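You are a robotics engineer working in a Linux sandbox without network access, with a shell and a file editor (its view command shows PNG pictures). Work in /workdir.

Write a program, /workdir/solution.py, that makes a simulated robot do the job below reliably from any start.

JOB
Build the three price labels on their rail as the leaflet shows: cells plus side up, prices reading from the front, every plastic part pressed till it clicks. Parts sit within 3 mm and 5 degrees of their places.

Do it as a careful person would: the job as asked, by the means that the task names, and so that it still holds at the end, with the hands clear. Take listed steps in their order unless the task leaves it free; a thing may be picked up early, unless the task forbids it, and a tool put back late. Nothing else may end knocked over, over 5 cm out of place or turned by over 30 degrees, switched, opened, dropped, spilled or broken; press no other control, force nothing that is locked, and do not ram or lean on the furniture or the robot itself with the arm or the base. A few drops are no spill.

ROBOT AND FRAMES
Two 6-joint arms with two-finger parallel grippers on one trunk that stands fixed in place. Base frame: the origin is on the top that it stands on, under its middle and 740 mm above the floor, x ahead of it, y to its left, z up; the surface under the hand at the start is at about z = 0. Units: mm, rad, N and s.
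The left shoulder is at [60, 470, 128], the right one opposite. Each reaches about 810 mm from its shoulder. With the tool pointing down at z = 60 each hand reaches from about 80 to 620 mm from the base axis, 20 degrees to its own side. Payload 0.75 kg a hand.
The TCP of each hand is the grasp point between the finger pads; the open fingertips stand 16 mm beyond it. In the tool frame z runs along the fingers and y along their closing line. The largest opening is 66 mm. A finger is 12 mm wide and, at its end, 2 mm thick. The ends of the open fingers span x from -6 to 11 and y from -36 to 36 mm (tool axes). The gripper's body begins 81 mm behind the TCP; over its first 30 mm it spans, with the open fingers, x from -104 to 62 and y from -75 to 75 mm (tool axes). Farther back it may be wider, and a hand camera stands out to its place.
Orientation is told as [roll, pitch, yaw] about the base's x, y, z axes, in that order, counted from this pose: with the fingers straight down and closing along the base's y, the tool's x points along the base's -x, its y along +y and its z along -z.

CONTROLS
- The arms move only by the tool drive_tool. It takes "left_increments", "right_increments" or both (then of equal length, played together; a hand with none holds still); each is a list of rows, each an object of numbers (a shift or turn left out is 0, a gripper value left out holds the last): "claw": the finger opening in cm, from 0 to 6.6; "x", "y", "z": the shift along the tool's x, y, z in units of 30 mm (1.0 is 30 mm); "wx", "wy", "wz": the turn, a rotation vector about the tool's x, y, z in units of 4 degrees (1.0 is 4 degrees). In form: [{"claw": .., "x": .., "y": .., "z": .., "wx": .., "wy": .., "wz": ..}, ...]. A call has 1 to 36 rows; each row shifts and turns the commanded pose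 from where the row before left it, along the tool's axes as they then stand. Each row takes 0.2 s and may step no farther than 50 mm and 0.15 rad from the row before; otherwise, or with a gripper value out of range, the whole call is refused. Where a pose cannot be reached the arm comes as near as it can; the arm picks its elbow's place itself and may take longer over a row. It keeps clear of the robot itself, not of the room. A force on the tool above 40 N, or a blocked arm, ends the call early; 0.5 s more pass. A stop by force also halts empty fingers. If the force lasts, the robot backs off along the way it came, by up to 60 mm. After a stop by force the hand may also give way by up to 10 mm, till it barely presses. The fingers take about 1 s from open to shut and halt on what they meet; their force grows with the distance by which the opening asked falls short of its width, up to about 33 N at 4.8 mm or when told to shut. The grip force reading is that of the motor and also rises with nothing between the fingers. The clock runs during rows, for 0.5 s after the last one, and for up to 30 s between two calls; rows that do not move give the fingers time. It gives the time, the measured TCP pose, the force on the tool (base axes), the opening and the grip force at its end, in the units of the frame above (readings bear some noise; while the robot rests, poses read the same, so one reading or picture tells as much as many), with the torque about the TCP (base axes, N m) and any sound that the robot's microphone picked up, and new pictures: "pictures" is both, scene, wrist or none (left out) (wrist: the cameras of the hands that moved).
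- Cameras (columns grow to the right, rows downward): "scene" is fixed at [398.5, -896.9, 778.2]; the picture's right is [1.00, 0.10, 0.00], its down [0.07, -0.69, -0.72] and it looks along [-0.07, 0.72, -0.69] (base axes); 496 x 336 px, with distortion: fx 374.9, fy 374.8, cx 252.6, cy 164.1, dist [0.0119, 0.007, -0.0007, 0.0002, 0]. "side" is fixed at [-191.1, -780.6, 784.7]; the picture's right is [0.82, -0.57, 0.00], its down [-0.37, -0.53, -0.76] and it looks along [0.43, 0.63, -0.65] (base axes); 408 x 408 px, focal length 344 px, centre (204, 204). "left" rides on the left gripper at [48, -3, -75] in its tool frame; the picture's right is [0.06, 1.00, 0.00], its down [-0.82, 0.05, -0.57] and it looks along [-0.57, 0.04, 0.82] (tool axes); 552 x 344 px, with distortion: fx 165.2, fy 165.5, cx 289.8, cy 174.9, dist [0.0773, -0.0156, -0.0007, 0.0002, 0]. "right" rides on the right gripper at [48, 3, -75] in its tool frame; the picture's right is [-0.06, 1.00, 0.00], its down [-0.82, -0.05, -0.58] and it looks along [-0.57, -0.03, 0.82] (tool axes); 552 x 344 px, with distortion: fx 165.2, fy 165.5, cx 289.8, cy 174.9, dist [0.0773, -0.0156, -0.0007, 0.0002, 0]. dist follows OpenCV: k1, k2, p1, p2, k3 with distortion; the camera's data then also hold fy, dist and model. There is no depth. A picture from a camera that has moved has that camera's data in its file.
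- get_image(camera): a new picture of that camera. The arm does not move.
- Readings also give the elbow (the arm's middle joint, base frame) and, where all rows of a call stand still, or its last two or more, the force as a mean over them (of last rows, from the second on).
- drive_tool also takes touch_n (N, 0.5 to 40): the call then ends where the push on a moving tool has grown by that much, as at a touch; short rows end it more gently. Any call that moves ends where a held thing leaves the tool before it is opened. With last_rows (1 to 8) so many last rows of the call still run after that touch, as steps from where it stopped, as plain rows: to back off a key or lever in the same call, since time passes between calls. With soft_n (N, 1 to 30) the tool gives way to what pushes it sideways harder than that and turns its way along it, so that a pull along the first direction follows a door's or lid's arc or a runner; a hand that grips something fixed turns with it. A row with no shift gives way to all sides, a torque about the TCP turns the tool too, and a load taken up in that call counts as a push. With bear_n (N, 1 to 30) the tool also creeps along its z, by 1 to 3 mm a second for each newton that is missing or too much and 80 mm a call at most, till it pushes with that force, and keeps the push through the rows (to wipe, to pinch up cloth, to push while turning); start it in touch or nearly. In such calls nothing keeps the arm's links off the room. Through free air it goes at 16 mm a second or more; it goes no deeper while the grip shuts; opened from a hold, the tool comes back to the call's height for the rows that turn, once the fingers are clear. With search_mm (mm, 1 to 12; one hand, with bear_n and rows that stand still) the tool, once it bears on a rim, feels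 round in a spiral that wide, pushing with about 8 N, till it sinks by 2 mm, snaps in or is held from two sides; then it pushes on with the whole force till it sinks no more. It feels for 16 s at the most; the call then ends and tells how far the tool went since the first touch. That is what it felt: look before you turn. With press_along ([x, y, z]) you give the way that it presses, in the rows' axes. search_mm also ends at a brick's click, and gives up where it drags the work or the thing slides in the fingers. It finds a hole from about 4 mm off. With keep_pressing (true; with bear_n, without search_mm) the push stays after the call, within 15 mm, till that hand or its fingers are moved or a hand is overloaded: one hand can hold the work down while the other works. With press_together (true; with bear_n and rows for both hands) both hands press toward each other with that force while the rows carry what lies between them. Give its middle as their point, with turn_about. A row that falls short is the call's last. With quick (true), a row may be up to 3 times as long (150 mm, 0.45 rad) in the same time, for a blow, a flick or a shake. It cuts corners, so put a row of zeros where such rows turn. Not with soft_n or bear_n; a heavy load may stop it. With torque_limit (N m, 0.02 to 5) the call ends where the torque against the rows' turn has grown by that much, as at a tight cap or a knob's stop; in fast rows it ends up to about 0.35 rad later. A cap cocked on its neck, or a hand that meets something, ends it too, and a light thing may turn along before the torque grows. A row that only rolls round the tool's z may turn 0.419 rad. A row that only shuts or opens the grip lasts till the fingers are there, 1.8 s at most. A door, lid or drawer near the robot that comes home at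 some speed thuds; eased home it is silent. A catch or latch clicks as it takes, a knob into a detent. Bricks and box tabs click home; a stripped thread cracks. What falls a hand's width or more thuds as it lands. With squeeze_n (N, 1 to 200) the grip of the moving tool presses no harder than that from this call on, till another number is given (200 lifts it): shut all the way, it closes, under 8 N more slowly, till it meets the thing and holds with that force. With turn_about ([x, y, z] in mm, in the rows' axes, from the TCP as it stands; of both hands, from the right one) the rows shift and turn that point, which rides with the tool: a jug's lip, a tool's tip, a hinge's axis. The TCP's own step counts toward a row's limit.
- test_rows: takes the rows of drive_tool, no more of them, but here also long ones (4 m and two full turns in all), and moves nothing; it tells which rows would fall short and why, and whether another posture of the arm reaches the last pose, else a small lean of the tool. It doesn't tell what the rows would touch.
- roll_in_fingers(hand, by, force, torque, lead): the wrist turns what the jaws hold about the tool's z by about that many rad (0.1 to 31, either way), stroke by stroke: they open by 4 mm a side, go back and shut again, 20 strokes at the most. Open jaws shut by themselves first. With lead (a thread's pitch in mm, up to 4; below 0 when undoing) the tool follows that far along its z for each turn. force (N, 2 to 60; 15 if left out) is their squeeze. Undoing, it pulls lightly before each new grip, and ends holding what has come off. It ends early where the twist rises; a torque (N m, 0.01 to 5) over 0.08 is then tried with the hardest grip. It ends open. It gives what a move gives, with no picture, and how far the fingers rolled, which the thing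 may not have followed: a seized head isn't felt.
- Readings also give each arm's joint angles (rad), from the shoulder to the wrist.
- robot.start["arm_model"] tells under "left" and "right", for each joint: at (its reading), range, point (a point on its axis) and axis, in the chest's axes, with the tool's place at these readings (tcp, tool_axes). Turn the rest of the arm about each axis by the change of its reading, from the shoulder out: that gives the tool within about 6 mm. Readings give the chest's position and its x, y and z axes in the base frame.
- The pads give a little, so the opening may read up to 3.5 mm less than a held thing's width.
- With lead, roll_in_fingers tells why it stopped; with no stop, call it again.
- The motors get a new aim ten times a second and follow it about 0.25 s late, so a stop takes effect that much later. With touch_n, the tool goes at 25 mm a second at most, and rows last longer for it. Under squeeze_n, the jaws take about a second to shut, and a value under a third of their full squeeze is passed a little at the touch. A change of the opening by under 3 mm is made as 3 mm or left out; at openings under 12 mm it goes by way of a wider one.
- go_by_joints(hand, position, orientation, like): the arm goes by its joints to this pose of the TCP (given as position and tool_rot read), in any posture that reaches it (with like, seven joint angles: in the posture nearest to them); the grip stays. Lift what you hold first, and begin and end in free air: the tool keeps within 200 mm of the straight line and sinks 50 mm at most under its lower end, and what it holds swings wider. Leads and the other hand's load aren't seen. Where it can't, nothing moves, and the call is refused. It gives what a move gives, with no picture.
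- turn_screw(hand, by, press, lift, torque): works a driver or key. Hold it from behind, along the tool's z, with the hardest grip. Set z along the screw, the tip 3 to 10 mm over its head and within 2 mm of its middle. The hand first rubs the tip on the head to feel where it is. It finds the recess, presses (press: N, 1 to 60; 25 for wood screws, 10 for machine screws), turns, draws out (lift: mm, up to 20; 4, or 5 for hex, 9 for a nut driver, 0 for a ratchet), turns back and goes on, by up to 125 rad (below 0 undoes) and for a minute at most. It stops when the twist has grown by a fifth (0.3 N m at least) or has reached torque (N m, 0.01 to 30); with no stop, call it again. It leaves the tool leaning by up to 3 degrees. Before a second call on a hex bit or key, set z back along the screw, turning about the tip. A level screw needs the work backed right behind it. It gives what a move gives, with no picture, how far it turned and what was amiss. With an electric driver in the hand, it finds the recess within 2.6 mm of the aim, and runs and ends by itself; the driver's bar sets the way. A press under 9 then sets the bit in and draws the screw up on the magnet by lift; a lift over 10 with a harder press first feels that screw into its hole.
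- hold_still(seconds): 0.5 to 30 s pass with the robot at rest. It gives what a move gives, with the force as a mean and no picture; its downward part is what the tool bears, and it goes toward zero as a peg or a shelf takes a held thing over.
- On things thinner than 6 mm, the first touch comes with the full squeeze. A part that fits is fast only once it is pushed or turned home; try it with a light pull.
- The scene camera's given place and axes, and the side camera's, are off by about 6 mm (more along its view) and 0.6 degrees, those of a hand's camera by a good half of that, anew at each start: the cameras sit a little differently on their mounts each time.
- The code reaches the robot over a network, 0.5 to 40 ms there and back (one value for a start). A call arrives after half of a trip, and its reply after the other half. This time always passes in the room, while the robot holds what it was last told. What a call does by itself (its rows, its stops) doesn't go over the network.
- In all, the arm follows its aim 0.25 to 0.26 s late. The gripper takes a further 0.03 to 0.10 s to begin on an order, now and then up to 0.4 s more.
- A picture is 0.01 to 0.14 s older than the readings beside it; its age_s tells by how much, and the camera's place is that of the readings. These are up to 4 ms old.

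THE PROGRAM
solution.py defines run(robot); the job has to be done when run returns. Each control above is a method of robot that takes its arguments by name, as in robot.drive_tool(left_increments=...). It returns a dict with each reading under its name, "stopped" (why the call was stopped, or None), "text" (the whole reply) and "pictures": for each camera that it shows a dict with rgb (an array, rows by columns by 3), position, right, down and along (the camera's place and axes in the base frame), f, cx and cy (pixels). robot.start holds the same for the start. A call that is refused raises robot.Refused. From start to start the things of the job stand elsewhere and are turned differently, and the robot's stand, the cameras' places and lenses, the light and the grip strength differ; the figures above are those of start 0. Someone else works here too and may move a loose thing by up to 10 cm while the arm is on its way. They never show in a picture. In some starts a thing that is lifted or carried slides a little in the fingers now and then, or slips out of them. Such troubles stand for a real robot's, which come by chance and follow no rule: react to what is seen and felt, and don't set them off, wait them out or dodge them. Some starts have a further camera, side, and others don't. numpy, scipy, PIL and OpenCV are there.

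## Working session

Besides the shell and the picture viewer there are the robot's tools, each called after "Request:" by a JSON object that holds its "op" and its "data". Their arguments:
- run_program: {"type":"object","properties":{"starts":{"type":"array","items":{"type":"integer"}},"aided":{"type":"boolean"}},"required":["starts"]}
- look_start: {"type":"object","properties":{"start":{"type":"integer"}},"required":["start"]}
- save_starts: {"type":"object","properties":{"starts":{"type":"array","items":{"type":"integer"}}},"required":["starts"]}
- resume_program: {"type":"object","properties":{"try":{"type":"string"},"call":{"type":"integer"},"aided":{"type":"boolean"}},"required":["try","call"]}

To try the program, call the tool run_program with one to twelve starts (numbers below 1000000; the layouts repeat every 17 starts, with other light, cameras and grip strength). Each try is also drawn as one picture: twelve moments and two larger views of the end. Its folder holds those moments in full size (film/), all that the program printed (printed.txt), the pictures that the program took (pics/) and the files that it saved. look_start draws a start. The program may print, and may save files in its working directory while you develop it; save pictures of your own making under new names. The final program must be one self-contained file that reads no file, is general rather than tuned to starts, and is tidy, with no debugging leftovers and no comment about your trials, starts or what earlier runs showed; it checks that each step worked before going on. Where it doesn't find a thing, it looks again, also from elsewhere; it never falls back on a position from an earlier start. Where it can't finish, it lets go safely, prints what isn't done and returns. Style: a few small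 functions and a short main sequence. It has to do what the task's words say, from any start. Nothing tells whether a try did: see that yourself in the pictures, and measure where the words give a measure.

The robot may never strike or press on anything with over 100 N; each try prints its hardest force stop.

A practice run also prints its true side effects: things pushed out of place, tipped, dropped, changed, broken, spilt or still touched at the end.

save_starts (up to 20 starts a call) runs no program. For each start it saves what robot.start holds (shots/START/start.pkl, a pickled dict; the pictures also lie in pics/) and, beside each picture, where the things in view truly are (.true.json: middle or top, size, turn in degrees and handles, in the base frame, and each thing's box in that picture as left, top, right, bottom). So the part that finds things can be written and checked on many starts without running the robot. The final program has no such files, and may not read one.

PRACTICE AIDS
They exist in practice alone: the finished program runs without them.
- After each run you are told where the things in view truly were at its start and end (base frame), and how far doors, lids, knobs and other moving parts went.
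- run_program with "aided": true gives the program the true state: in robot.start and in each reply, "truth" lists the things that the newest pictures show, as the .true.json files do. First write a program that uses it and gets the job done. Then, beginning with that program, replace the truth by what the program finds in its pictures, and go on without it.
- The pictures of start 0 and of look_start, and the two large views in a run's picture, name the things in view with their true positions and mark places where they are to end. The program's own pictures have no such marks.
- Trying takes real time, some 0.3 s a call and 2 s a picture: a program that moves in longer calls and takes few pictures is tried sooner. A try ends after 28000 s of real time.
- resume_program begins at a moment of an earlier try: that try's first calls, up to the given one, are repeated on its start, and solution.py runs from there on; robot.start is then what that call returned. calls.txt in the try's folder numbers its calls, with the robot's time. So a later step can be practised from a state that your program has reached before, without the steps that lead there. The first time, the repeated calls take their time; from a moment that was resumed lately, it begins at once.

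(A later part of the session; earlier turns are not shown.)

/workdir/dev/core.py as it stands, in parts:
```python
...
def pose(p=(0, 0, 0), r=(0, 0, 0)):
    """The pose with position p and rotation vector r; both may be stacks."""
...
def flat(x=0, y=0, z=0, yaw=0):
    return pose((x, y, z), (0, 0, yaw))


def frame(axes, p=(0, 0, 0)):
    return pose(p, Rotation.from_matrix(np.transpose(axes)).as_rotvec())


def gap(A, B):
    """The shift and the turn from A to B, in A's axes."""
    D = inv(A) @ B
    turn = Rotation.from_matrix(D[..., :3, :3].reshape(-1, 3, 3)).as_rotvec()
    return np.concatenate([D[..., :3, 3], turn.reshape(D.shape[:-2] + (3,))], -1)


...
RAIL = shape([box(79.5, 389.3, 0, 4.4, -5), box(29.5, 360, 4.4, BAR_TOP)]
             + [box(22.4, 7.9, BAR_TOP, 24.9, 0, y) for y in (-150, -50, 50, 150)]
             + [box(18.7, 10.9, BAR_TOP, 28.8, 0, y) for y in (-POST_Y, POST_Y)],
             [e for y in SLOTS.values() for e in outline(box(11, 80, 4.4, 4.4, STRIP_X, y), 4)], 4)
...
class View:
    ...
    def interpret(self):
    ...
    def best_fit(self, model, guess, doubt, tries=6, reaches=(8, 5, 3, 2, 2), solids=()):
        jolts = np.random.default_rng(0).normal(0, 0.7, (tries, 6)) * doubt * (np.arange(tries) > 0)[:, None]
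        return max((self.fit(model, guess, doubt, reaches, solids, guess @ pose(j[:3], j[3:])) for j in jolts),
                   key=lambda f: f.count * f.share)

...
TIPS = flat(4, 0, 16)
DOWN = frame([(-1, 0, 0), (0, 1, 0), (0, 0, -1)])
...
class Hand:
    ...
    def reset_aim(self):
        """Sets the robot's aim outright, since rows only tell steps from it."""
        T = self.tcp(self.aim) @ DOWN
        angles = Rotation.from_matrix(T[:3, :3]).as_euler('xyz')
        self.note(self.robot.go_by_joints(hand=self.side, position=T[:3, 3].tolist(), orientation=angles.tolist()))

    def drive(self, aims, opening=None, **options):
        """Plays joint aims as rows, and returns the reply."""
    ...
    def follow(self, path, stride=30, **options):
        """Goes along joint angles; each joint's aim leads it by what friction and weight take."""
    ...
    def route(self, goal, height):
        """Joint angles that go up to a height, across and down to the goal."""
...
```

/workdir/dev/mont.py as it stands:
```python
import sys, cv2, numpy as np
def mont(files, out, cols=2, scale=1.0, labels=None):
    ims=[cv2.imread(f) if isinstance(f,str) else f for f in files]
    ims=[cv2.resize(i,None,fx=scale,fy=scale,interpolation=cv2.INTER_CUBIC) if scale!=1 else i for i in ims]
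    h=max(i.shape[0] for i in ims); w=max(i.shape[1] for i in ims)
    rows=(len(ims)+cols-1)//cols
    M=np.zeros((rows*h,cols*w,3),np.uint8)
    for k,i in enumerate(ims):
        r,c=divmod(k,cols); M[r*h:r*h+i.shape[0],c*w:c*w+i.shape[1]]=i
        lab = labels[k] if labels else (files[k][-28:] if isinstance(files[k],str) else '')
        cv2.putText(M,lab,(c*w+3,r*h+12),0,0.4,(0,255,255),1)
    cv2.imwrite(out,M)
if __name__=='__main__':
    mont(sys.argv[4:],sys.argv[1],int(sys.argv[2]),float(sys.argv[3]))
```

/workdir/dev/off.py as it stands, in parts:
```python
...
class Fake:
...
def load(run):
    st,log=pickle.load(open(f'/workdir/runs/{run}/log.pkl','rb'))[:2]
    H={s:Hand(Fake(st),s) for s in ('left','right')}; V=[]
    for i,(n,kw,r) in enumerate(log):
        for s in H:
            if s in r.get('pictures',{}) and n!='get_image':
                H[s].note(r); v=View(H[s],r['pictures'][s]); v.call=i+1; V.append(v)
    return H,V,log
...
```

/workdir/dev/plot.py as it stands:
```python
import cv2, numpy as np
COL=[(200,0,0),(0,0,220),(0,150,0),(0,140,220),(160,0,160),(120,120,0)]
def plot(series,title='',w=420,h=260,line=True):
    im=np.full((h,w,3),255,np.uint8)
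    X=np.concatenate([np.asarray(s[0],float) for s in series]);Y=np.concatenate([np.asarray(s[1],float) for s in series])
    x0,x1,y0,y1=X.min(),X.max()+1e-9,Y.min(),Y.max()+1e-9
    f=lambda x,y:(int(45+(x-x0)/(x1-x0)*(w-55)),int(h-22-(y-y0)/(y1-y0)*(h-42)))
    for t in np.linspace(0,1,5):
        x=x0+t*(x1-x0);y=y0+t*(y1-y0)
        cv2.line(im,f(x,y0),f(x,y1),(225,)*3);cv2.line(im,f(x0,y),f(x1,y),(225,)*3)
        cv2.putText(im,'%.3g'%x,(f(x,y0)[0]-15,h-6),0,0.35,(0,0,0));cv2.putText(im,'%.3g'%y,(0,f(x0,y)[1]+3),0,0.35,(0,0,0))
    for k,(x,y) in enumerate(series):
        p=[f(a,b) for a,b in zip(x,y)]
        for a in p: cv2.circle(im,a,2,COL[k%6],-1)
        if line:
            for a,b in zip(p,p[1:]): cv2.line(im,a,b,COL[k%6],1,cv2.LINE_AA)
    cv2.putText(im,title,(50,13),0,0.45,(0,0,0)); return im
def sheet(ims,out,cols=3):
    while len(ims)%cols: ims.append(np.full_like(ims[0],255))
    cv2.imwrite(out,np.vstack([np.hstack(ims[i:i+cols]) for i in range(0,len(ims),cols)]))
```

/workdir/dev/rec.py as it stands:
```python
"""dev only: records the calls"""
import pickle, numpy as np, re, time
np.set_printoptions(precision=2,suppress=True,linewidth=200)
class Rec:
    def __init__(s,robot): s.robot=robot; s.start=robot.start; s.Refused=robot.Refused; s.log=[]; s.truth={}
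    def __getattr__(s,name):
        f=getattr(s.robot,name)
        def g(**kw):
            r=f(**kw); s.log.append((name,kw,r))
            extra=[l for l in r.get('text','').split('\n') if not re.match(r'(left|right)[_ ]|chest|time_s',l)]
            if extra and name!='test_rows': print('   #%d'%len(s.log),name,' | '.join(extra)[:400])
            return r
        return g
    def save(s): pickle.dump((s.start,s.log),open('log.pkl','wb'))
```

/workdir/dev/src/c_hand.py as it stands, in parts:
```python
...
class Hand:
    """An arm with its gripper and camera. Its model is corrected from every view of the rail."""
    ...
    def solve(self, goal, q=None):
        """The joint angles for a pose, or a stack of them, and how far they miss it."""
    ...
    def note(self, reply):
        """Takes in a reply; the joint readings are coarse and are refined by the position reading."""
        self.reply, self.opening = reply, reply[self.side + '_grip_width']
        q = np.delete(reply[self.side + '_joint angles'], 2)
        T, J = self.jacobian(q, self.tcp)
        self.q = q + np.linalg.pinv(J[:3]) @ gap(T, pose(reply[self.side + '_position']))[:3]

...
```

```bash
cd /workdir; grep -v '^   ' runs/010_start0/printed.txt | cut -c1-150 | head -40; cat > dev/t2.py <<'E'
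from off import *
from plot import *
import sys
st,log=pickle.load(open(f'/workdir/runs/{sys.argv[1]}/log.pkl','rb'))[:2]
side=sys.argv[2]; h=Hand(Fake(st),side); h.errors[:]=0
A=[];Q=[];Tm=[];RAW=[]
for n,kw,r in log:
    if n=='go_by_joints' and kw['hand']==side:
        C=pose(kw['position'],Rotation.from_euler('xyz',kw['orientation']).as_rotvec())@DOWN
    elif n=='drive_tool' and side+'_increments' in kw:
        for w in kw[side+'_increments']: C=C@pose([w[k]*30 for k in 'xyz'],[np.radians(w['w'+k]*4) for k in 'xyz'])
        h.note(r); A.append(h.solve(C@TIPS,h.q)[0]); Q.append(h.q); Tm.append(r['time_s']); RAW.append(np.delete(r[side+'_joint angles'],2))
A=np.array(A);Q=np.array(Q);RAW=np.array(RAW)
np.set_printoptions(precision=1)
a,b=map(int,sys.argv[3:5])
for i in range(a,b): print(i,round(Tm[i]-Tm[i-1],1),'dA',(A[i]-A[i-1])*1000,'dQ',(Q[i]-Q[i-1])*1000,'lead',(A[i]-Q[i])*1000)
E
python dev/t2.py 010_start0 right 22 80
```

```text
left [ 0.94 -1.17  5.22 -0.2   4.91  0.71] [ 0.1  -0.43  1.9  -0.02  1.45  0.09]
left [-0.84  0.17  0.69  0.49 -1.9   0.23] [ 0.07 -0.31  1.77  0.01  1.77  0.07]
left [ 0.38 -0.38 -3.9  -0.17 -3.29  0.17] [ 0.09 -0.4   1.88  0.03  2.    0.09]
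left [-3.47  2.6   5.17 -3.88  2.19 -1.15] [ 0.94 -0.12  1.64  0.32  1.63  0.96]
left [ 2.57  0.33  0.14  1.25  0.88 -0.61] [ 0.95 -0.03  1.52  0.18  1.41  0.95]
left [-1.46 -0.7   0.98 -0.43  0.14 -0.88] [ 0.87  0.06  1.41 -0.1   1.33  0.89]
mount True [ 48.01  -1.54 -95.29]
rail [ 319.61 -110.87    0.  ] 0.9108485499462943 848
[-330.12  105.56    0.46    0.3     0.23   -1.07   -1.36   -0.46   -0.01    0.14    0.02   -0.02    0.01]
[ 2.39  0.34 -1.25 -0.51  2.44 -0.07] 0.8548585485854858 695
[-334.63  109.06   -0.39    0.36    0.08   -1.48   -1.23    0.38   -0.07    0.05    0.04   -0.15   -0.01]
[-0.41  0.39  0.15 -0.66  1.36 -0.35] 0.9210191082802548 723
[-335.51  108.58   -0.36    0.38    0.03   -1.65   -1.26    0.41   -0.05    0.02   -0.01   -0.01   -0.01]
right [-0.34 -1.08  4.72 -0.11  3.46  0.42] [ 0.08 -0.43  1.9  -0.02  1.44  0.08]
right [ 0.98  0.11  0.5  -0.16  0.68 -0.04] [ 0.07 -0.3   1.77  0.01  1.78  0.08]
right [ 2.72  0.12 -2.36 -0.07 -4.26  0.98] [ 0.09 -0.41  1.89  0.03  2.    0.1 ]
right [-1.07  0.77  9.03  3.74  2.02  0.58] [ 0.95 -0.12  1.65  0.32  1.61  0.97]
right [-2.44 -1.67 -0.72  0.53 -0.55  0.27] [ 0.95 -0.02  1.5   0.17  1.42  0.94]
right [-0.55  0.39 -0.45 -0.37  1.07  0.29] [ 0.87  0.06  1.41 -0.1   1.33  0.88]
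mount True [ 46.45   1.03 -98.33]
rail [ 325.79 -102.66    0.  ] 0.9283314669652856 829
[-328.04  102.97    1.01   -0.03   -0.06   -0.64    0.61    0.8     0.     -0.04    0.05   -0.03    0.01]
[ 2.53 -2.01  0.96  2.    1.86 -0.4 ] 0.8919949174078781 702
[-332.31  108.67    0.76    0.03   -0.08   -1.34    0.69    0.65    0.19   -0.08    0.1    -0.04    0.01]
[ 2.35 -0.54  0.34 -0.67 -1.03 -0.47] 0.9144316730523627 716
[-330.57  111.28    0.49   -0.06    0.03   -1.24    0.94    0.32    0.09   -0.04   -0.08   -0.33   -0.01]
22 1.2 dA [-9.8 -1.   9.  -0.  -1.5 -7.9] dQ [-0.1 -3.3  0.8  0.9 -8.8 -1. ] lead [ -4.9 -24.7 -10.8   2.3   3.6  -7.4]
23 1.7 dA [ -1.4  62.4  54.2  -2.4 -84.6  -3.4] dQ [ -0.8  38.9  52.4   0.1 -86.7  -4. ] lead [-5.5 -1.2 -9.  -0.2  5.7 -6.7]
24 1.1 dA [-0.6  1.9  1.8 -1.3 -1.8 -0. ] dQ [-0.6  1.8  1.4 -0.2 -1.9 -2. ] lead [-5.5 -1.1 -8.6 -1.2  5.8 -4.7]
25 1.1 dA [-0.  -0.   0.4 -1.1  4.  12.6] dQ [-0.1  4.1 -0.2 -0.   8.8  0. ] lead [-5.4 -5.2 -8.  -2.3  1.   7.8]
26 1.2 dA [ -0.  -21.7   0.6  -1.   -0.1   2.6] dQ [ 0.1 -1.1 -0.3 -3.   1.4  4. ] lead [ -5.5 -25.8  -7.1  -0.4  -0.5   6.5]
27 1.1 dA [-0.  -3.   0.9  4.5 -6.2 -0. ] dQ [-0.3 -0.7 -0.  -0.1  0.3  2. ] lead [ -5.2 -28.   -6.2   4.3  -7.    4.5]
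28 1.1 dA [  0.   36.3  13.5   1.9 -30.7 -14.4] dQ [ -0.   14.9   7.9   5.  -35.9  -4. ] lead [-5.2 -6.6 -0.6  1.2 -1.8 -5.9]
29 1.1 dA [ -0.  -26.8   5.5  -4.6   8.   -0. ] dQ [-0.6 -5.4  6.5  0.6  1.  -2. ] lead [ -4.6 -28.1  -1.6  -4.    5.2  -3.9]
30 1.1 dA [  9.7  -0.  -16.5  -3.6   4.2  13.2] dQ [  2.3  -0.9  -1.5 -10.3   8.8   7. ] lead [  2.8 -27.2 -16.6   2.6   0.6   2.3]
31 1.1 dA [ -9.7  21.4  15.5   5.2  -7.  -12.4] dQ [-0.4 -0.2  1.8  0.8 -3.   0. ] lead [ -6.6  -5.5  -3.    7.   -3.3 -10.1]
32 1.2 dA [ -1.1   1.  -15.    5.8  -1.5  -4.2] dQ [-0.7  2.  -2.1  9.1 -4.5 -8. ] lead [ -7.   -6.5 -15.9   3.7  -0.4  -6.3]
33 1.7 dA [ 140.2   24.5 -174.6   -3.4  154.5  142.1] dQ [ 132.4   26.7 -180.5   -1.8  160.8  132. ] lead [  0.8  -8.7 -10.    2.1  -6.7   3.8]
34 1.1 dA [-11.8 -23.8  18.9  -0.   -8.3   1.5] dQ [ -4.8  -5.2   9.6   0.1 -14.    2. ] lead [ -6.1 -27.2  -0.7   2.   -1.    3.3]
35 1.1 dA [  9.8  21.6 -12.9   0.    1.   -0. ] dQ [-0.5 -0.9  1.3  1.8 -2.   2. ] lead [  4.1  -4.8 -15.    0.2   2.    1.3]
36 1.1 dA [ 3.3  3.9 -5.  -0.5  8.7 -8.5] dQ [ 0.4  1.8 -0.3 -1.8  6.3 -2. ] lead [  7.   -2.7 -19.6   1.5   4.5  -5.2]
37 1.2 dA [ 2.9  2.1 -4.6  0.   2.4 -0. ] dQ [ 1.4  3.1 -5.3  1.7  5.6 -4. ] lead [  8.5  -3.7 -19.   -0.2   1.3  -1.2]
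38 1.1 dA [  1.5 -24.5  18.9  -0.5  -5.4   8. ] dQ [ 1.9 -0.3  0.5 -0.  -0.5 -1. ] lead [  8.1 -27.9  -0.6  -0.7  -3.6   7.8]
39 1.5 dA [-14.7  59.1  53.7  -2.5 -91.8   5. ] dQ [ -0.1  35.2  55.7  -7.1 -91.3  12. ] lead [-6.4 -4.1 -2.5  3.9 -4.1  0.8]
40 1.1 dA [  0.    0.1 -20.5   8.5  -0.  -20. ] dQ [ -1.8   2.4  -6.9   9.1   0.3 -14. ] lead [ -4.6  -6.4 -16.1   3.3  -4.5  -5.2]
41 1.1 dA [ 13.9 -24.5  18.4  -3.8  -0.5  13. ] dQ [ 1.2 -0.9  1.8 -0.3 -0.6  2. ] lead [  8.  -30.    0.5  -0.2  -4.4   5.8]
42 1.2 dA [ 0.  -1.8  3.1 -4.1 -0.   5. ] dQ [ 0.6 -2.1  5.5  0.3 -3.2  1. ] lead [  7.4 -29.6  -1.8  -4.6  -1.2   9.7]
43 1.1 dA [-14.2  26.  -16.7  -4.4   4.9   4. ] dQ [-1.3  2.1 -0.8 -8.7  2.9  9. ] lead [ -5.5  -5.8 -17.7  -0.3   0.8   4.7]
44 1.1 dA [ 14.5   9.1  26.8   7.8 -28.5 -14.8] dQ [  2.2   6.5  16.1   4.7 -29.7  -5. ] lead [ 6.8 -3.2 -6.9  2.8  2.  -5.1]
45 1.1 dA [-13.5   2.5 -15.8   0.    5.1  -0. ] dQ [-3.   2.3 -1.   2.   4.6 -7. ] lead [ -3.7  -2.9 -21.7   0.9   2.5   1.9]
46 1.1 dA [12.3 -0.  -4.1 -3.6  1.7 10. ] dQ [-0.2  2.  -6.1 -3.1  2.1  5. ] lead [  8.8  -4.9 -19.7   0.4   2.1   6.8]
47 1.2 dA [  2.  -26.4  14.8   0.   -0.    2.1] dQ [ 1.5  0.7 -1.1 -0.2  5.3  2. ] lead [  9.2 -32.   -3.8   0.6  -3.2   6.9]
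48 1.1 dA [ 0.5 -2.4  3.1  3.2 -0.5  0. ] dQ [ 0.8 -3.9  0.9  0.4 -0.8  2. ] lead [  8.9 -30.6  -1.6   3.4  -2.9   4.9]
49 2.5 dA [-425.4 -372.1  369.3   -4.    -0.1 -423.7] dQ [-413.9 -378.6  357.8    1.     9.1 -417. ] lead [ -2.6 -24.1  10.   -1.6 -12.1  -1.8]
50 1.1 dA [13.6 34.2 11.5 -2.2 -9.1 15.3] dQ [  5.1  12.5  15.5  -5.  -10.    8. ] lead [  6.   -2.3   6.1   1.1 -11.1   5.5]
51 1.1 dA [-12.5 -27.7 -18.1   2.9   4.9 -12. ] dQ [ -1.1 -12.5  -0.8   2.5  -9.8  -3. ] lead [ -5.5 -17.6 -11.3   1.6   3.6  -3.5]
52 1.2 dA [-2.9 21.8 -3.2  0.  10.7 -1.7] dQ [-3.3  8.9  0.2 -0.2 12.2 -4. ] lead [ -5.   -4.7 -14.7   1.7   2.1  -1.2]
53 1.1 dA [ 11.4 -15.2  -3.3   0.  -14.8   9. ] dQ [  0.3   0.1  -1.8  -1.  -11.9   0. ] lead [  6.1 -20.  -16.2   2.7  -0.8   7.8]
54 1.1 dA [ 0.  -2.4 -1.5  0.2 13.2  2.3] dQ [ 0.6 -3.7 -0.6  0.3  5.9  0. ] lead [  5.5 -18.8 -17.2   2.6   6.6  10.2]
55 1.8 dA [ -10.9   63.2   78.4   -0.  -107.     3.1] dQ [ -1.6  54.4  59.6  -1.8 -97.8  11. ] lead [-3.7 -9.9  1.7  4.4 -2.7  2.3]
56 1.1 dA [ 12.4 -19.3 -27.6   0.6  -1.9 -19.1] dQ [ -0.5  -9.6  -8.6   1.8  -4.1 -11. ] lead [  9.1 -19.6 -17.4   3.2  -0.4  -5.9]
57 1.2 dA [ 1.6 14.  23.2  0.1  7.3 11.2] dQ [ 1.6  1.1  1.6  1.8 11.8  0. ] lead [ 9.1 -6.7  4.3  1.5 -4.9  5.3]
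58 1.1 dA [-0.   3.3  2.6 -1.4 -5.1  3.1] dQ [-0.2  3.5  3.8 -0.1 -4.9 -0. ] lead [ 9.3 -6.9  3.1  0.2 -5.1  8.4]
59 1.1 dA [  0.1   0.  -21.7  -1.1  -4.7   3.2] dQ [ 0.5 -0.  -3.8  0.3 -6.8  6. ] lead [  8.8  -6.9 -14.8  -1.1  -3.    5.6]
60 1.1 dA [  0.   14.3  33.9  -1.3 -25.8 -14.2] dQ [  1.    7.   24.6  -1.5 -28.2 -13. ] lead [ 7.9  0.4 -5.5 -1.  -0.5  4.5]
61 1.1 dA [-12.9   7.4 -17.9  -0.1  -1.9  11.5] dQ [-3.4 10.5 -5.1  0.3 -1.3  2. ] lead [ -1.6  -2.7 -18.3  -1.3  -1.2  14. ]
62 1.2 dA [ 12.9 -20.1  -3.5   0.    3.8   8.3] dQ [ 3.  -0.7 -9.  -2.5  5.4 18. ] lead [  8.3 -22.1 -12.9   1.2  -2.8   4.3]
63 1.1 dA [-10.7  -2.5  12.7   4.3   0.6  -9.4] dQ [-0.6 -5.   0.8  6.7  0.5 -6. ] lead [ -1.8 -19.5  -1.   -1.2  -2.7   0.9]
64 1.1 dA [ 0.  19.3  4.6 -4.2 -2.1 -3.6] dQ [ 0.6  7.3  3.8 -4.7 -4.6 -0. ] lead [-2.4 -7.5 -0.2 -0.7 -0.1 -2.8]
65 1.5 dA [ 119.3  -22.1 -134.6    0.7  140.6  111.7] dQ [ 109.9  -29.2 -110.9   -0.   136.1  105. ] lead [  7.1  -0.3 -23.8   0.1   4.4   3.9]
66 1.1 dA [-11.3   7.1 -10.9   1.3   7.1  -0. ] dQ [  0.1   8.  -12.2  -2.    6.4   2. ] lead [ -4.3  -1.3 -22.5   3.3   5.2   1.9]
67 1.2 dA [ -1.3 -12.   12.6   3.2   0.8  -7.5] dQ [-3.5 -0.2  0.3  9.3  3.3 -9. ] lead [ -2.1 -13.1 -10.2  -2.7   2.7   3.4]
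68 1.1 dA [11.3 -0.7  0.9 -2.7  1.8  7.1] dQ [-0.1 -0.2  0.2 -4.   2.2  2. ] lead [  9.3 -13.6  -9.5  -1.4   2.2   8.5]
69 1.1 dA [ 2.3 -0.5  0.7 -2.  -4.8  4.6] dQ [ 1.8 -0.1  0.1 -0.1  0.1  2. ] lead [  9.8 -14.   -8.8  -3.3  -2.6  11. ]
70 1.1 dA [ 0.5 -0.4  0.7 -1.9 -4.8  2.6] dQ [ 3.3 -0.1 -0.3 -7.8 -2.2  8. ] lead [  7.  -14.4  -7.8   2.7  -5.3   5.6]
71 1.7 dA [ -11.9   59.1   56.2    0.1 -104.3   -6.9] dQ [  -2.3   46.9   50.     0.3 -105.7    0. ] lead [-2.6 -2.2 -1.6  2.5 -3.9 -1.2]
72 1.1 dA [ -0.5 -14.1   6.2   5.3   9.3  -4.6] dQ [-0.4  0.3  8.4  1.8  3.8 -1. ] lead [ -2.6 -16.6  -3.8   6.    1.7  -4.9]
73 1.2 dA [  0.   -1.2 -14.7   3.5  -7.9  -3.6] dQ [ 0.5  0.5 -6.   5.3 -0.2 -6. ] lead [ -3.1 -18.4 -12.5   4.3  -6.   -2.5]
74 1.1 dA [-0.1 -1.8 12.5  1.9 -2.1  5.8] dQ [-0.5 -1.1  0.7  2.8 -3.  -0. ] lead [ -2.7 -19.   -0.8   3.4  -5.2   3.3]
75 1.1 dA [ 0.  -0.6  3.1 -4.5  7.7  2.3] dQ [-0.6 -0.3  2.6 -0.3  3.2  0. ] lead [ -2.1 -19.3  -0.3  -0.8  -0.7   5.7]
76 1.1 dA [  9.1  30.8  13.6  -4.3 -34.    2.5] dQ [  0.3  13.8  13.4  -4.8 -28.3   4. ] lead [ 6.7 -2.4 -0.1 -0.2 -6.4  4.2]
77 1.5 dA [-105.  -164.9   32.8   -0.1  113.5 -104.6] dQ [ -99.9 -142.6   24.9    0.1  117.4 -100. ] lead [  1.6 -24.7   7.8  -0.4 -10.3  -0.5]
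78 1.2 dA [13.7 -5.3  8.   0.  -3.9  8.7] dQ [  4.7 -12.7  16.3  -0.7 -12.7   0. ] lead [ 10.5 -17.4  -0.5   0.4  -1.4   8.3]
79 1.1 dA [ -9.4  17.  -12.4   5.2   5.7   2. ] dQ [ 0.2  3.  -0.1  2.1  1.9 -0. ] lead [  1.   -3.4 -12.8   3.4   2.3  10.3]
```

```bash
cat > /workdir/solution.py <<'E'
import sys
sys.path.insert(0,'/workdir/dev')
from core import *
from rec import *
def run(robot):
    R=Rec(robot)
    try: main(R)
    finally: R.save()
def main(robot):
    h=Hand(robot,'right'); h.reset_aim()
    h.follow(h.route(flat(320,-120,70,1.57)@DOWN,100))
    for i in range(10): h.drive([h.aim])
    for j in (4,0,1):
        for s in (1,-1):
            for i in range(25): h.drive([h.aim+s*np.eye(6)[j]*(0.001 if j!=1 else 0.002)])
    for i in range(10): h.drive([h.aim]*(1+i))
    for i in range(10):
        h.drive([h.aim+np.eye(6)[5]*0.03]); h.drive([h.aim-np.eye(6)[5]*0.03])
E
cat >> /workdir/dev/t2.py <<'E'
x=np.arange(a,b)
sheet([plot([(x,1000*(A[a:b,j]-A[a,j])),(x,1000*(Q[a:b,j]-A[a,j]))],f'j{j}',900,300) for j in range(6)],'/workdir/v/a.png',2)
E
```

```text
(no output)
```

Request:
{"op": "run_program", "data": {"starts": [0]}}

```text
start 0: the program ran to its end; ended at 151 s after 192 calls; force stops 0; side effects: none; picture: runs/011_start0/film.png
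truly, at the start (base frame, mm): coin cell middle [250.0, 18.0, 19.0], turned -94.0 degrees; coin cell middle [247.0, -38.0, 19.0], turned -69.0 degrees; coin cell middle [243.0, -94.0, 19.0], turned -69.0 degrees; coin cell middle [240.0, -150.0, 19.0], turned -44.0 degrees; coin cell middle [236.0, -206.0, 19.0], turned -44.0 degrees; coin cell middle [233.0, -262.0, 19.0], turned -19.0 degrees; blue label back middle [129.0, 102.0, 9.0], turned -127.0 degrees; blue price display middle [547.0, -460.0, 6.0], turned -169.0 degrees; pink label back middle [452.0, 68.0, 9.0], turned 15.0 degrees; pink price display middle [462.0, -181.0, 6.0], turned -144.0 degrees; orange label back middle [259.0, 148.0, 9.0], turned 112.0 degrees; orange price display middle [293.0, -373.0, 6.0], turned 179.0 degrees; black end cap middle [433.0, 222.0, 9.0], turned 145.0 degrees; black end cap middle [438.0, -302.0, 9.0], turned -175.0 degrees; cell holder middle [241.0, -122.0, 8.0], turned -94.0 degrees; price rail leaflet middle [630.0, -122.0, 133.0], turned -90.0 degrees
truly, at the end (base frame, mm): coin cell middle [250.0, 18.0, 19.0], turned -94.0 degrees; coin cell middle [247.0, -38.0, 19.0], turned -69.0 degrees; coin cell middle [243.0, -94.0, 19.0], turned -69.0 degrees; coin cell middle [240.0, -150.0, 19.0], turned -44.0 degrees; coin cell middle [236.0, -206.0, 19.0], turned -44.0 degrees; coin cell middle [233.0, -262.0, 19.0], turned -19.0 degrees; blue label back middle [129.0, 102.0, 9.0], turned -127.0 degrees; blue price display middle [547.0, -460.0, 6.0], turned -169.0 degrees; pink label back middle [452.0, 68.0, 9.0], turned 15.0 degrees; pink price display middle [462.0, -181.0, 6.0], turned -144.0 degrees; orange label back middle [259.0, 148.0, 9.0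], turned 112.0 degrees; orange price display middle [293.0, -373.0, 6.0], turned 179.0 degrees; black end cap middle [433.0, 222.0, 9.0], turned 145.0 degrees; black end cap middle [438.0, -302.0, 9.0], turned -175.0 degrees; cell holder middle [241.0, -122.0, 8.0], turned -94.0 degrees; price rail leaflet middle [630.0, -122.0, 133.0], turned -90.0 degrees
```

```bash
cd /workdir; python dev/t2.py 011_start0 right 0 191 > /dev/null
```

```text
(no output)
```

View /workdir/v/a.png

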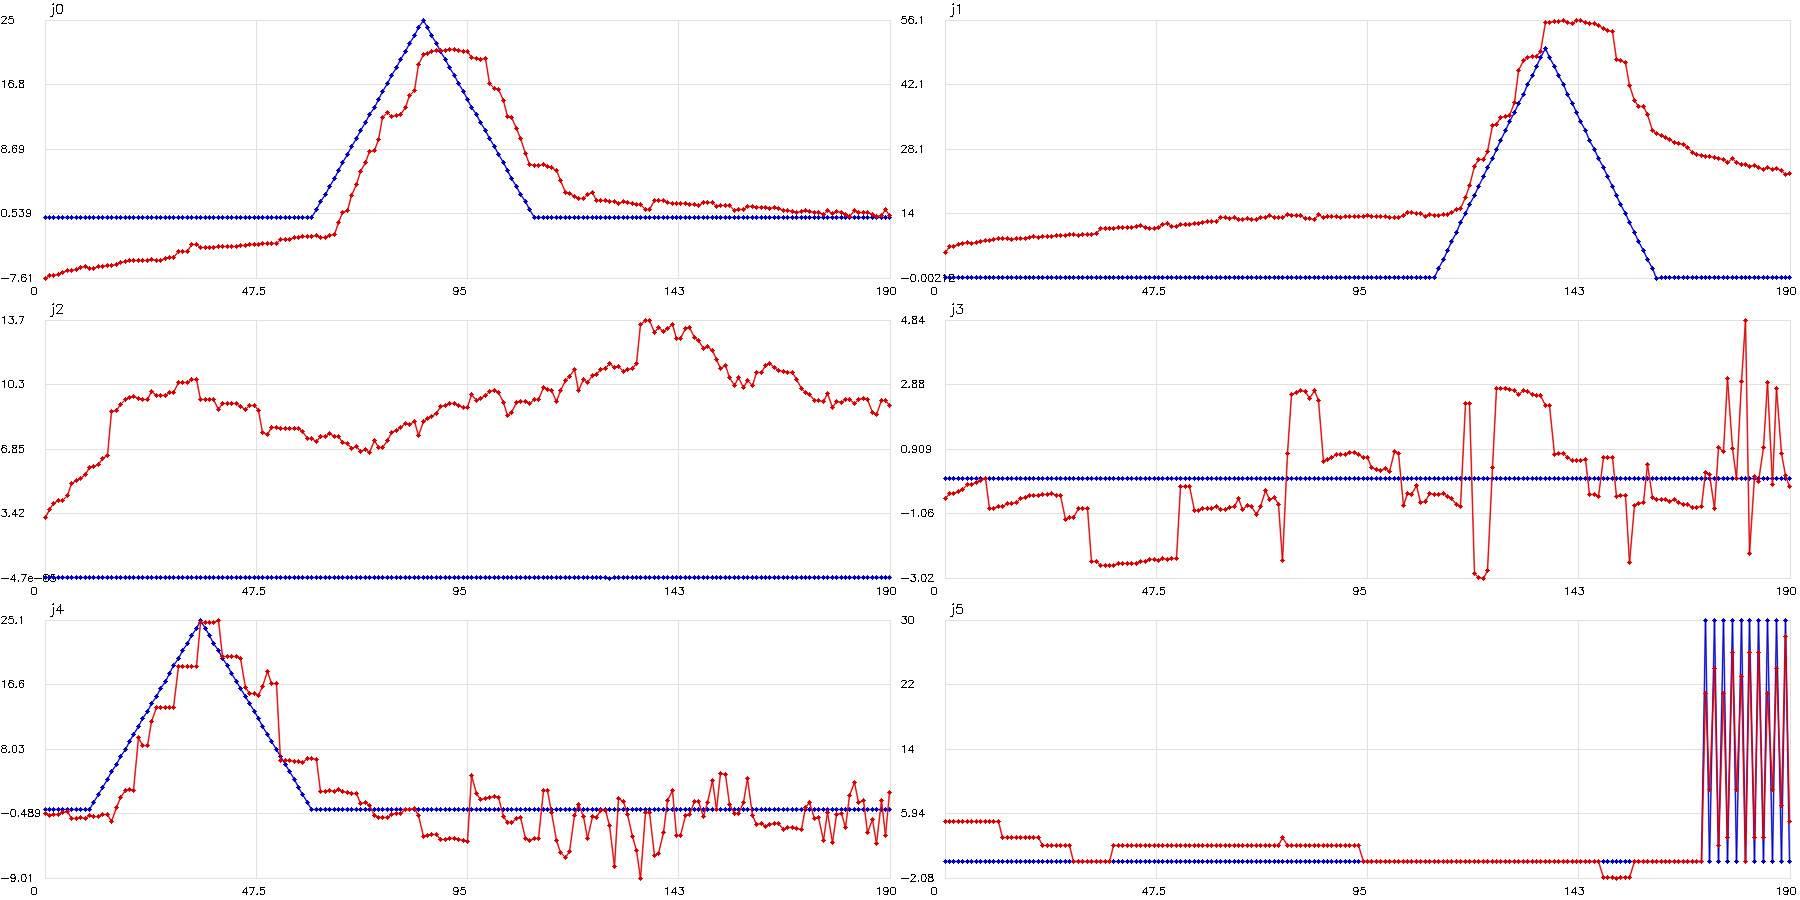

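```bash
cat > /workdir/solution.py <<'E'
import sys
sys.path.insert(0,'/workdir/dev')
from core import *
from rec import *
def run(robot):
    R=Rec(robot)
    try: main(R)
    finally: R.save()
def main(robot):
    h=Hand(robot,'right'); h.reset_aim()
    h.follow(h.route(flat(310,-120,70,1.57)@DOWN,100))
    for i in range(10): h.drive([h.aim]*5)
    for i in range(16):
        h.drive([h.aim+np.eye(6)[5]*0.03,h.aim-np.eye(6)[5]*0.03,h.aim,h.aim],pictures='wrist')
    for i in range(14): h.drive([h.aim+np.eye(6)[4]*0.001],pictures='wrist')
E
cat > /workdir/dev/t3.py <<'E'
from off import *
from plot import *
H,V,log=load('012_start0'); h=H['right']; h.mount[:3,3]=46.45,1.03,-98.33
h.errors[:]=np.array([-330.57,111.28,0.49,-0.06,0.03,-1.24,0.94,0.32,0.09,-0.04,-0.08,-0.33,-0.01])/np.r_[1,1,[57.3]*11]
A=[];B=[];C=[];D=[]
for v in V:
    v.interpret(); f=v.best_fit(RAIL,np.eye(4),(3,3,3,.02,.02,.02),3); r=log[v.call-1][2]; p=v.pic
    A.append(inv(f.pose)@v.place); B.append(v.place); C.append(frame([p['right'],p['down'],p['along']],p['position']))
    D.append(pose(r['right_position'],Rotation.from_euler('xyz',r['right_tool_rot']).as_rotvec())@DOWN@TIPS@h.mount)
G=[gap(X[0]@inv(h.mount),np.array(X)@inv(h.mount))*[1,1,1,1000,1000,1000] for X in (A,B,C,D)]
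x=np.arange(len(V))
sheet([plot([(x,g[:,j]) for g in G],f'{j} blue=true red=joints green=cam orange=tcp',900,300) for j in range(6)],'/workdir/v/a.png',2)
E
```

```text
(no output)
```

Request:
{"op": "run_program", "data": {"starts": [0]}}

```text
start 0: the program ran to its end; ended at 52 s after 42 calls; force stops 0; side effects: none; picture: runs/012_start0/film.png
truly, at the start (base frame, mm): coin cell middle [250.0, 18.0, 19.0], turned -94.0 degrees; coin cell middle [247.0, -38.0, 19.0], turned -69.0 degrees; coin cell middle [243.0, -94.0, 19.0], turned -69.0 degrees; coin cell middle [240.0, -150.0, 19.0], turned -44.0 degrees; coin cell middle [236.0, -206.0, 19.0], turned -44.0 degrees; coin cell middle [233.0, -262.0, 19.0], turned -19.0 degrees; blue label back middle [129.0, 102.0, 9.0], turned -127.0 degrees; blue price display middle [547.0, -460.0, 6.0], turned -169.0 degrees; pink label back middle [452.0, 68.0, 9.0], turned 15.0 degrees; pink price display middle [462.0, -181.0, 6.0], turned -144.0 degrees; orange label back middle [259.0, 148.0, 9.0], turned 112.0 degrees; orange price display middle [293.0, -373.0, 6.0], turned 179.0 degrees; black end cap middle [433.0, 222.0, 9.0], turned 145.0 degrees; black end cap middle [438.0, -302.0, 9.0], turned -175.0 degrees; cell holder middle [241.0, -122.0, 8.0], turned -94.0 degrees; price rail leaflet middle [630.0, -122.0, 133.0], turned -90.0 degrees
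truly, at the end (base frame, mm): coin cell middle [250.0, 18.0, 19.0], turned -94.0 degrees; coin cell middle [247.0, -38.0, 19.0], turned -69.0 degrees; coin cell middle [243.0, -94.0, 19.0], turned -69.0 degrees; coin cell middle [240.0, -150.0, 19.0], turned -44.0 degrees; coin cell middle [236.0, -206.0, 19.0], turned -44.0 degrees; coin cell middle [233.0, -262.0, 19.0], turned -19.0 degrees; blue label back middle [129.0, 102.0, 9.0], turned -127.0 degrees; blue price display middle [547.0, -460.0, 6.0], turned -169.0 degrees; pink label back middle [452.0, 68.0, 9.0], turned 15.0 degrees; pink price display middle [462.0, -181.0, 6.0], turned -144.0 degrees; orange label back middle [259.0, 148.0, 9.0], turned 112.0 degrees; orange price display middle [293.0, -373.0, 6.0], turned 179.0 degrees; black end cap middle [433.0, 222.0, 9.0], turned 145.0 degrees; black end cap middle [438.0, -302.0, 9.0], turned -175.0 degrees; cell holder middle [241.0, -122.0, 8.0], turned -94.0 degrees; price rail leaflet middle [630.0, -122.0, 133.0], turned -90.0 degrees
```

```bash
cd /workdir; python dev/t3.py
```

```text
(no output)
```

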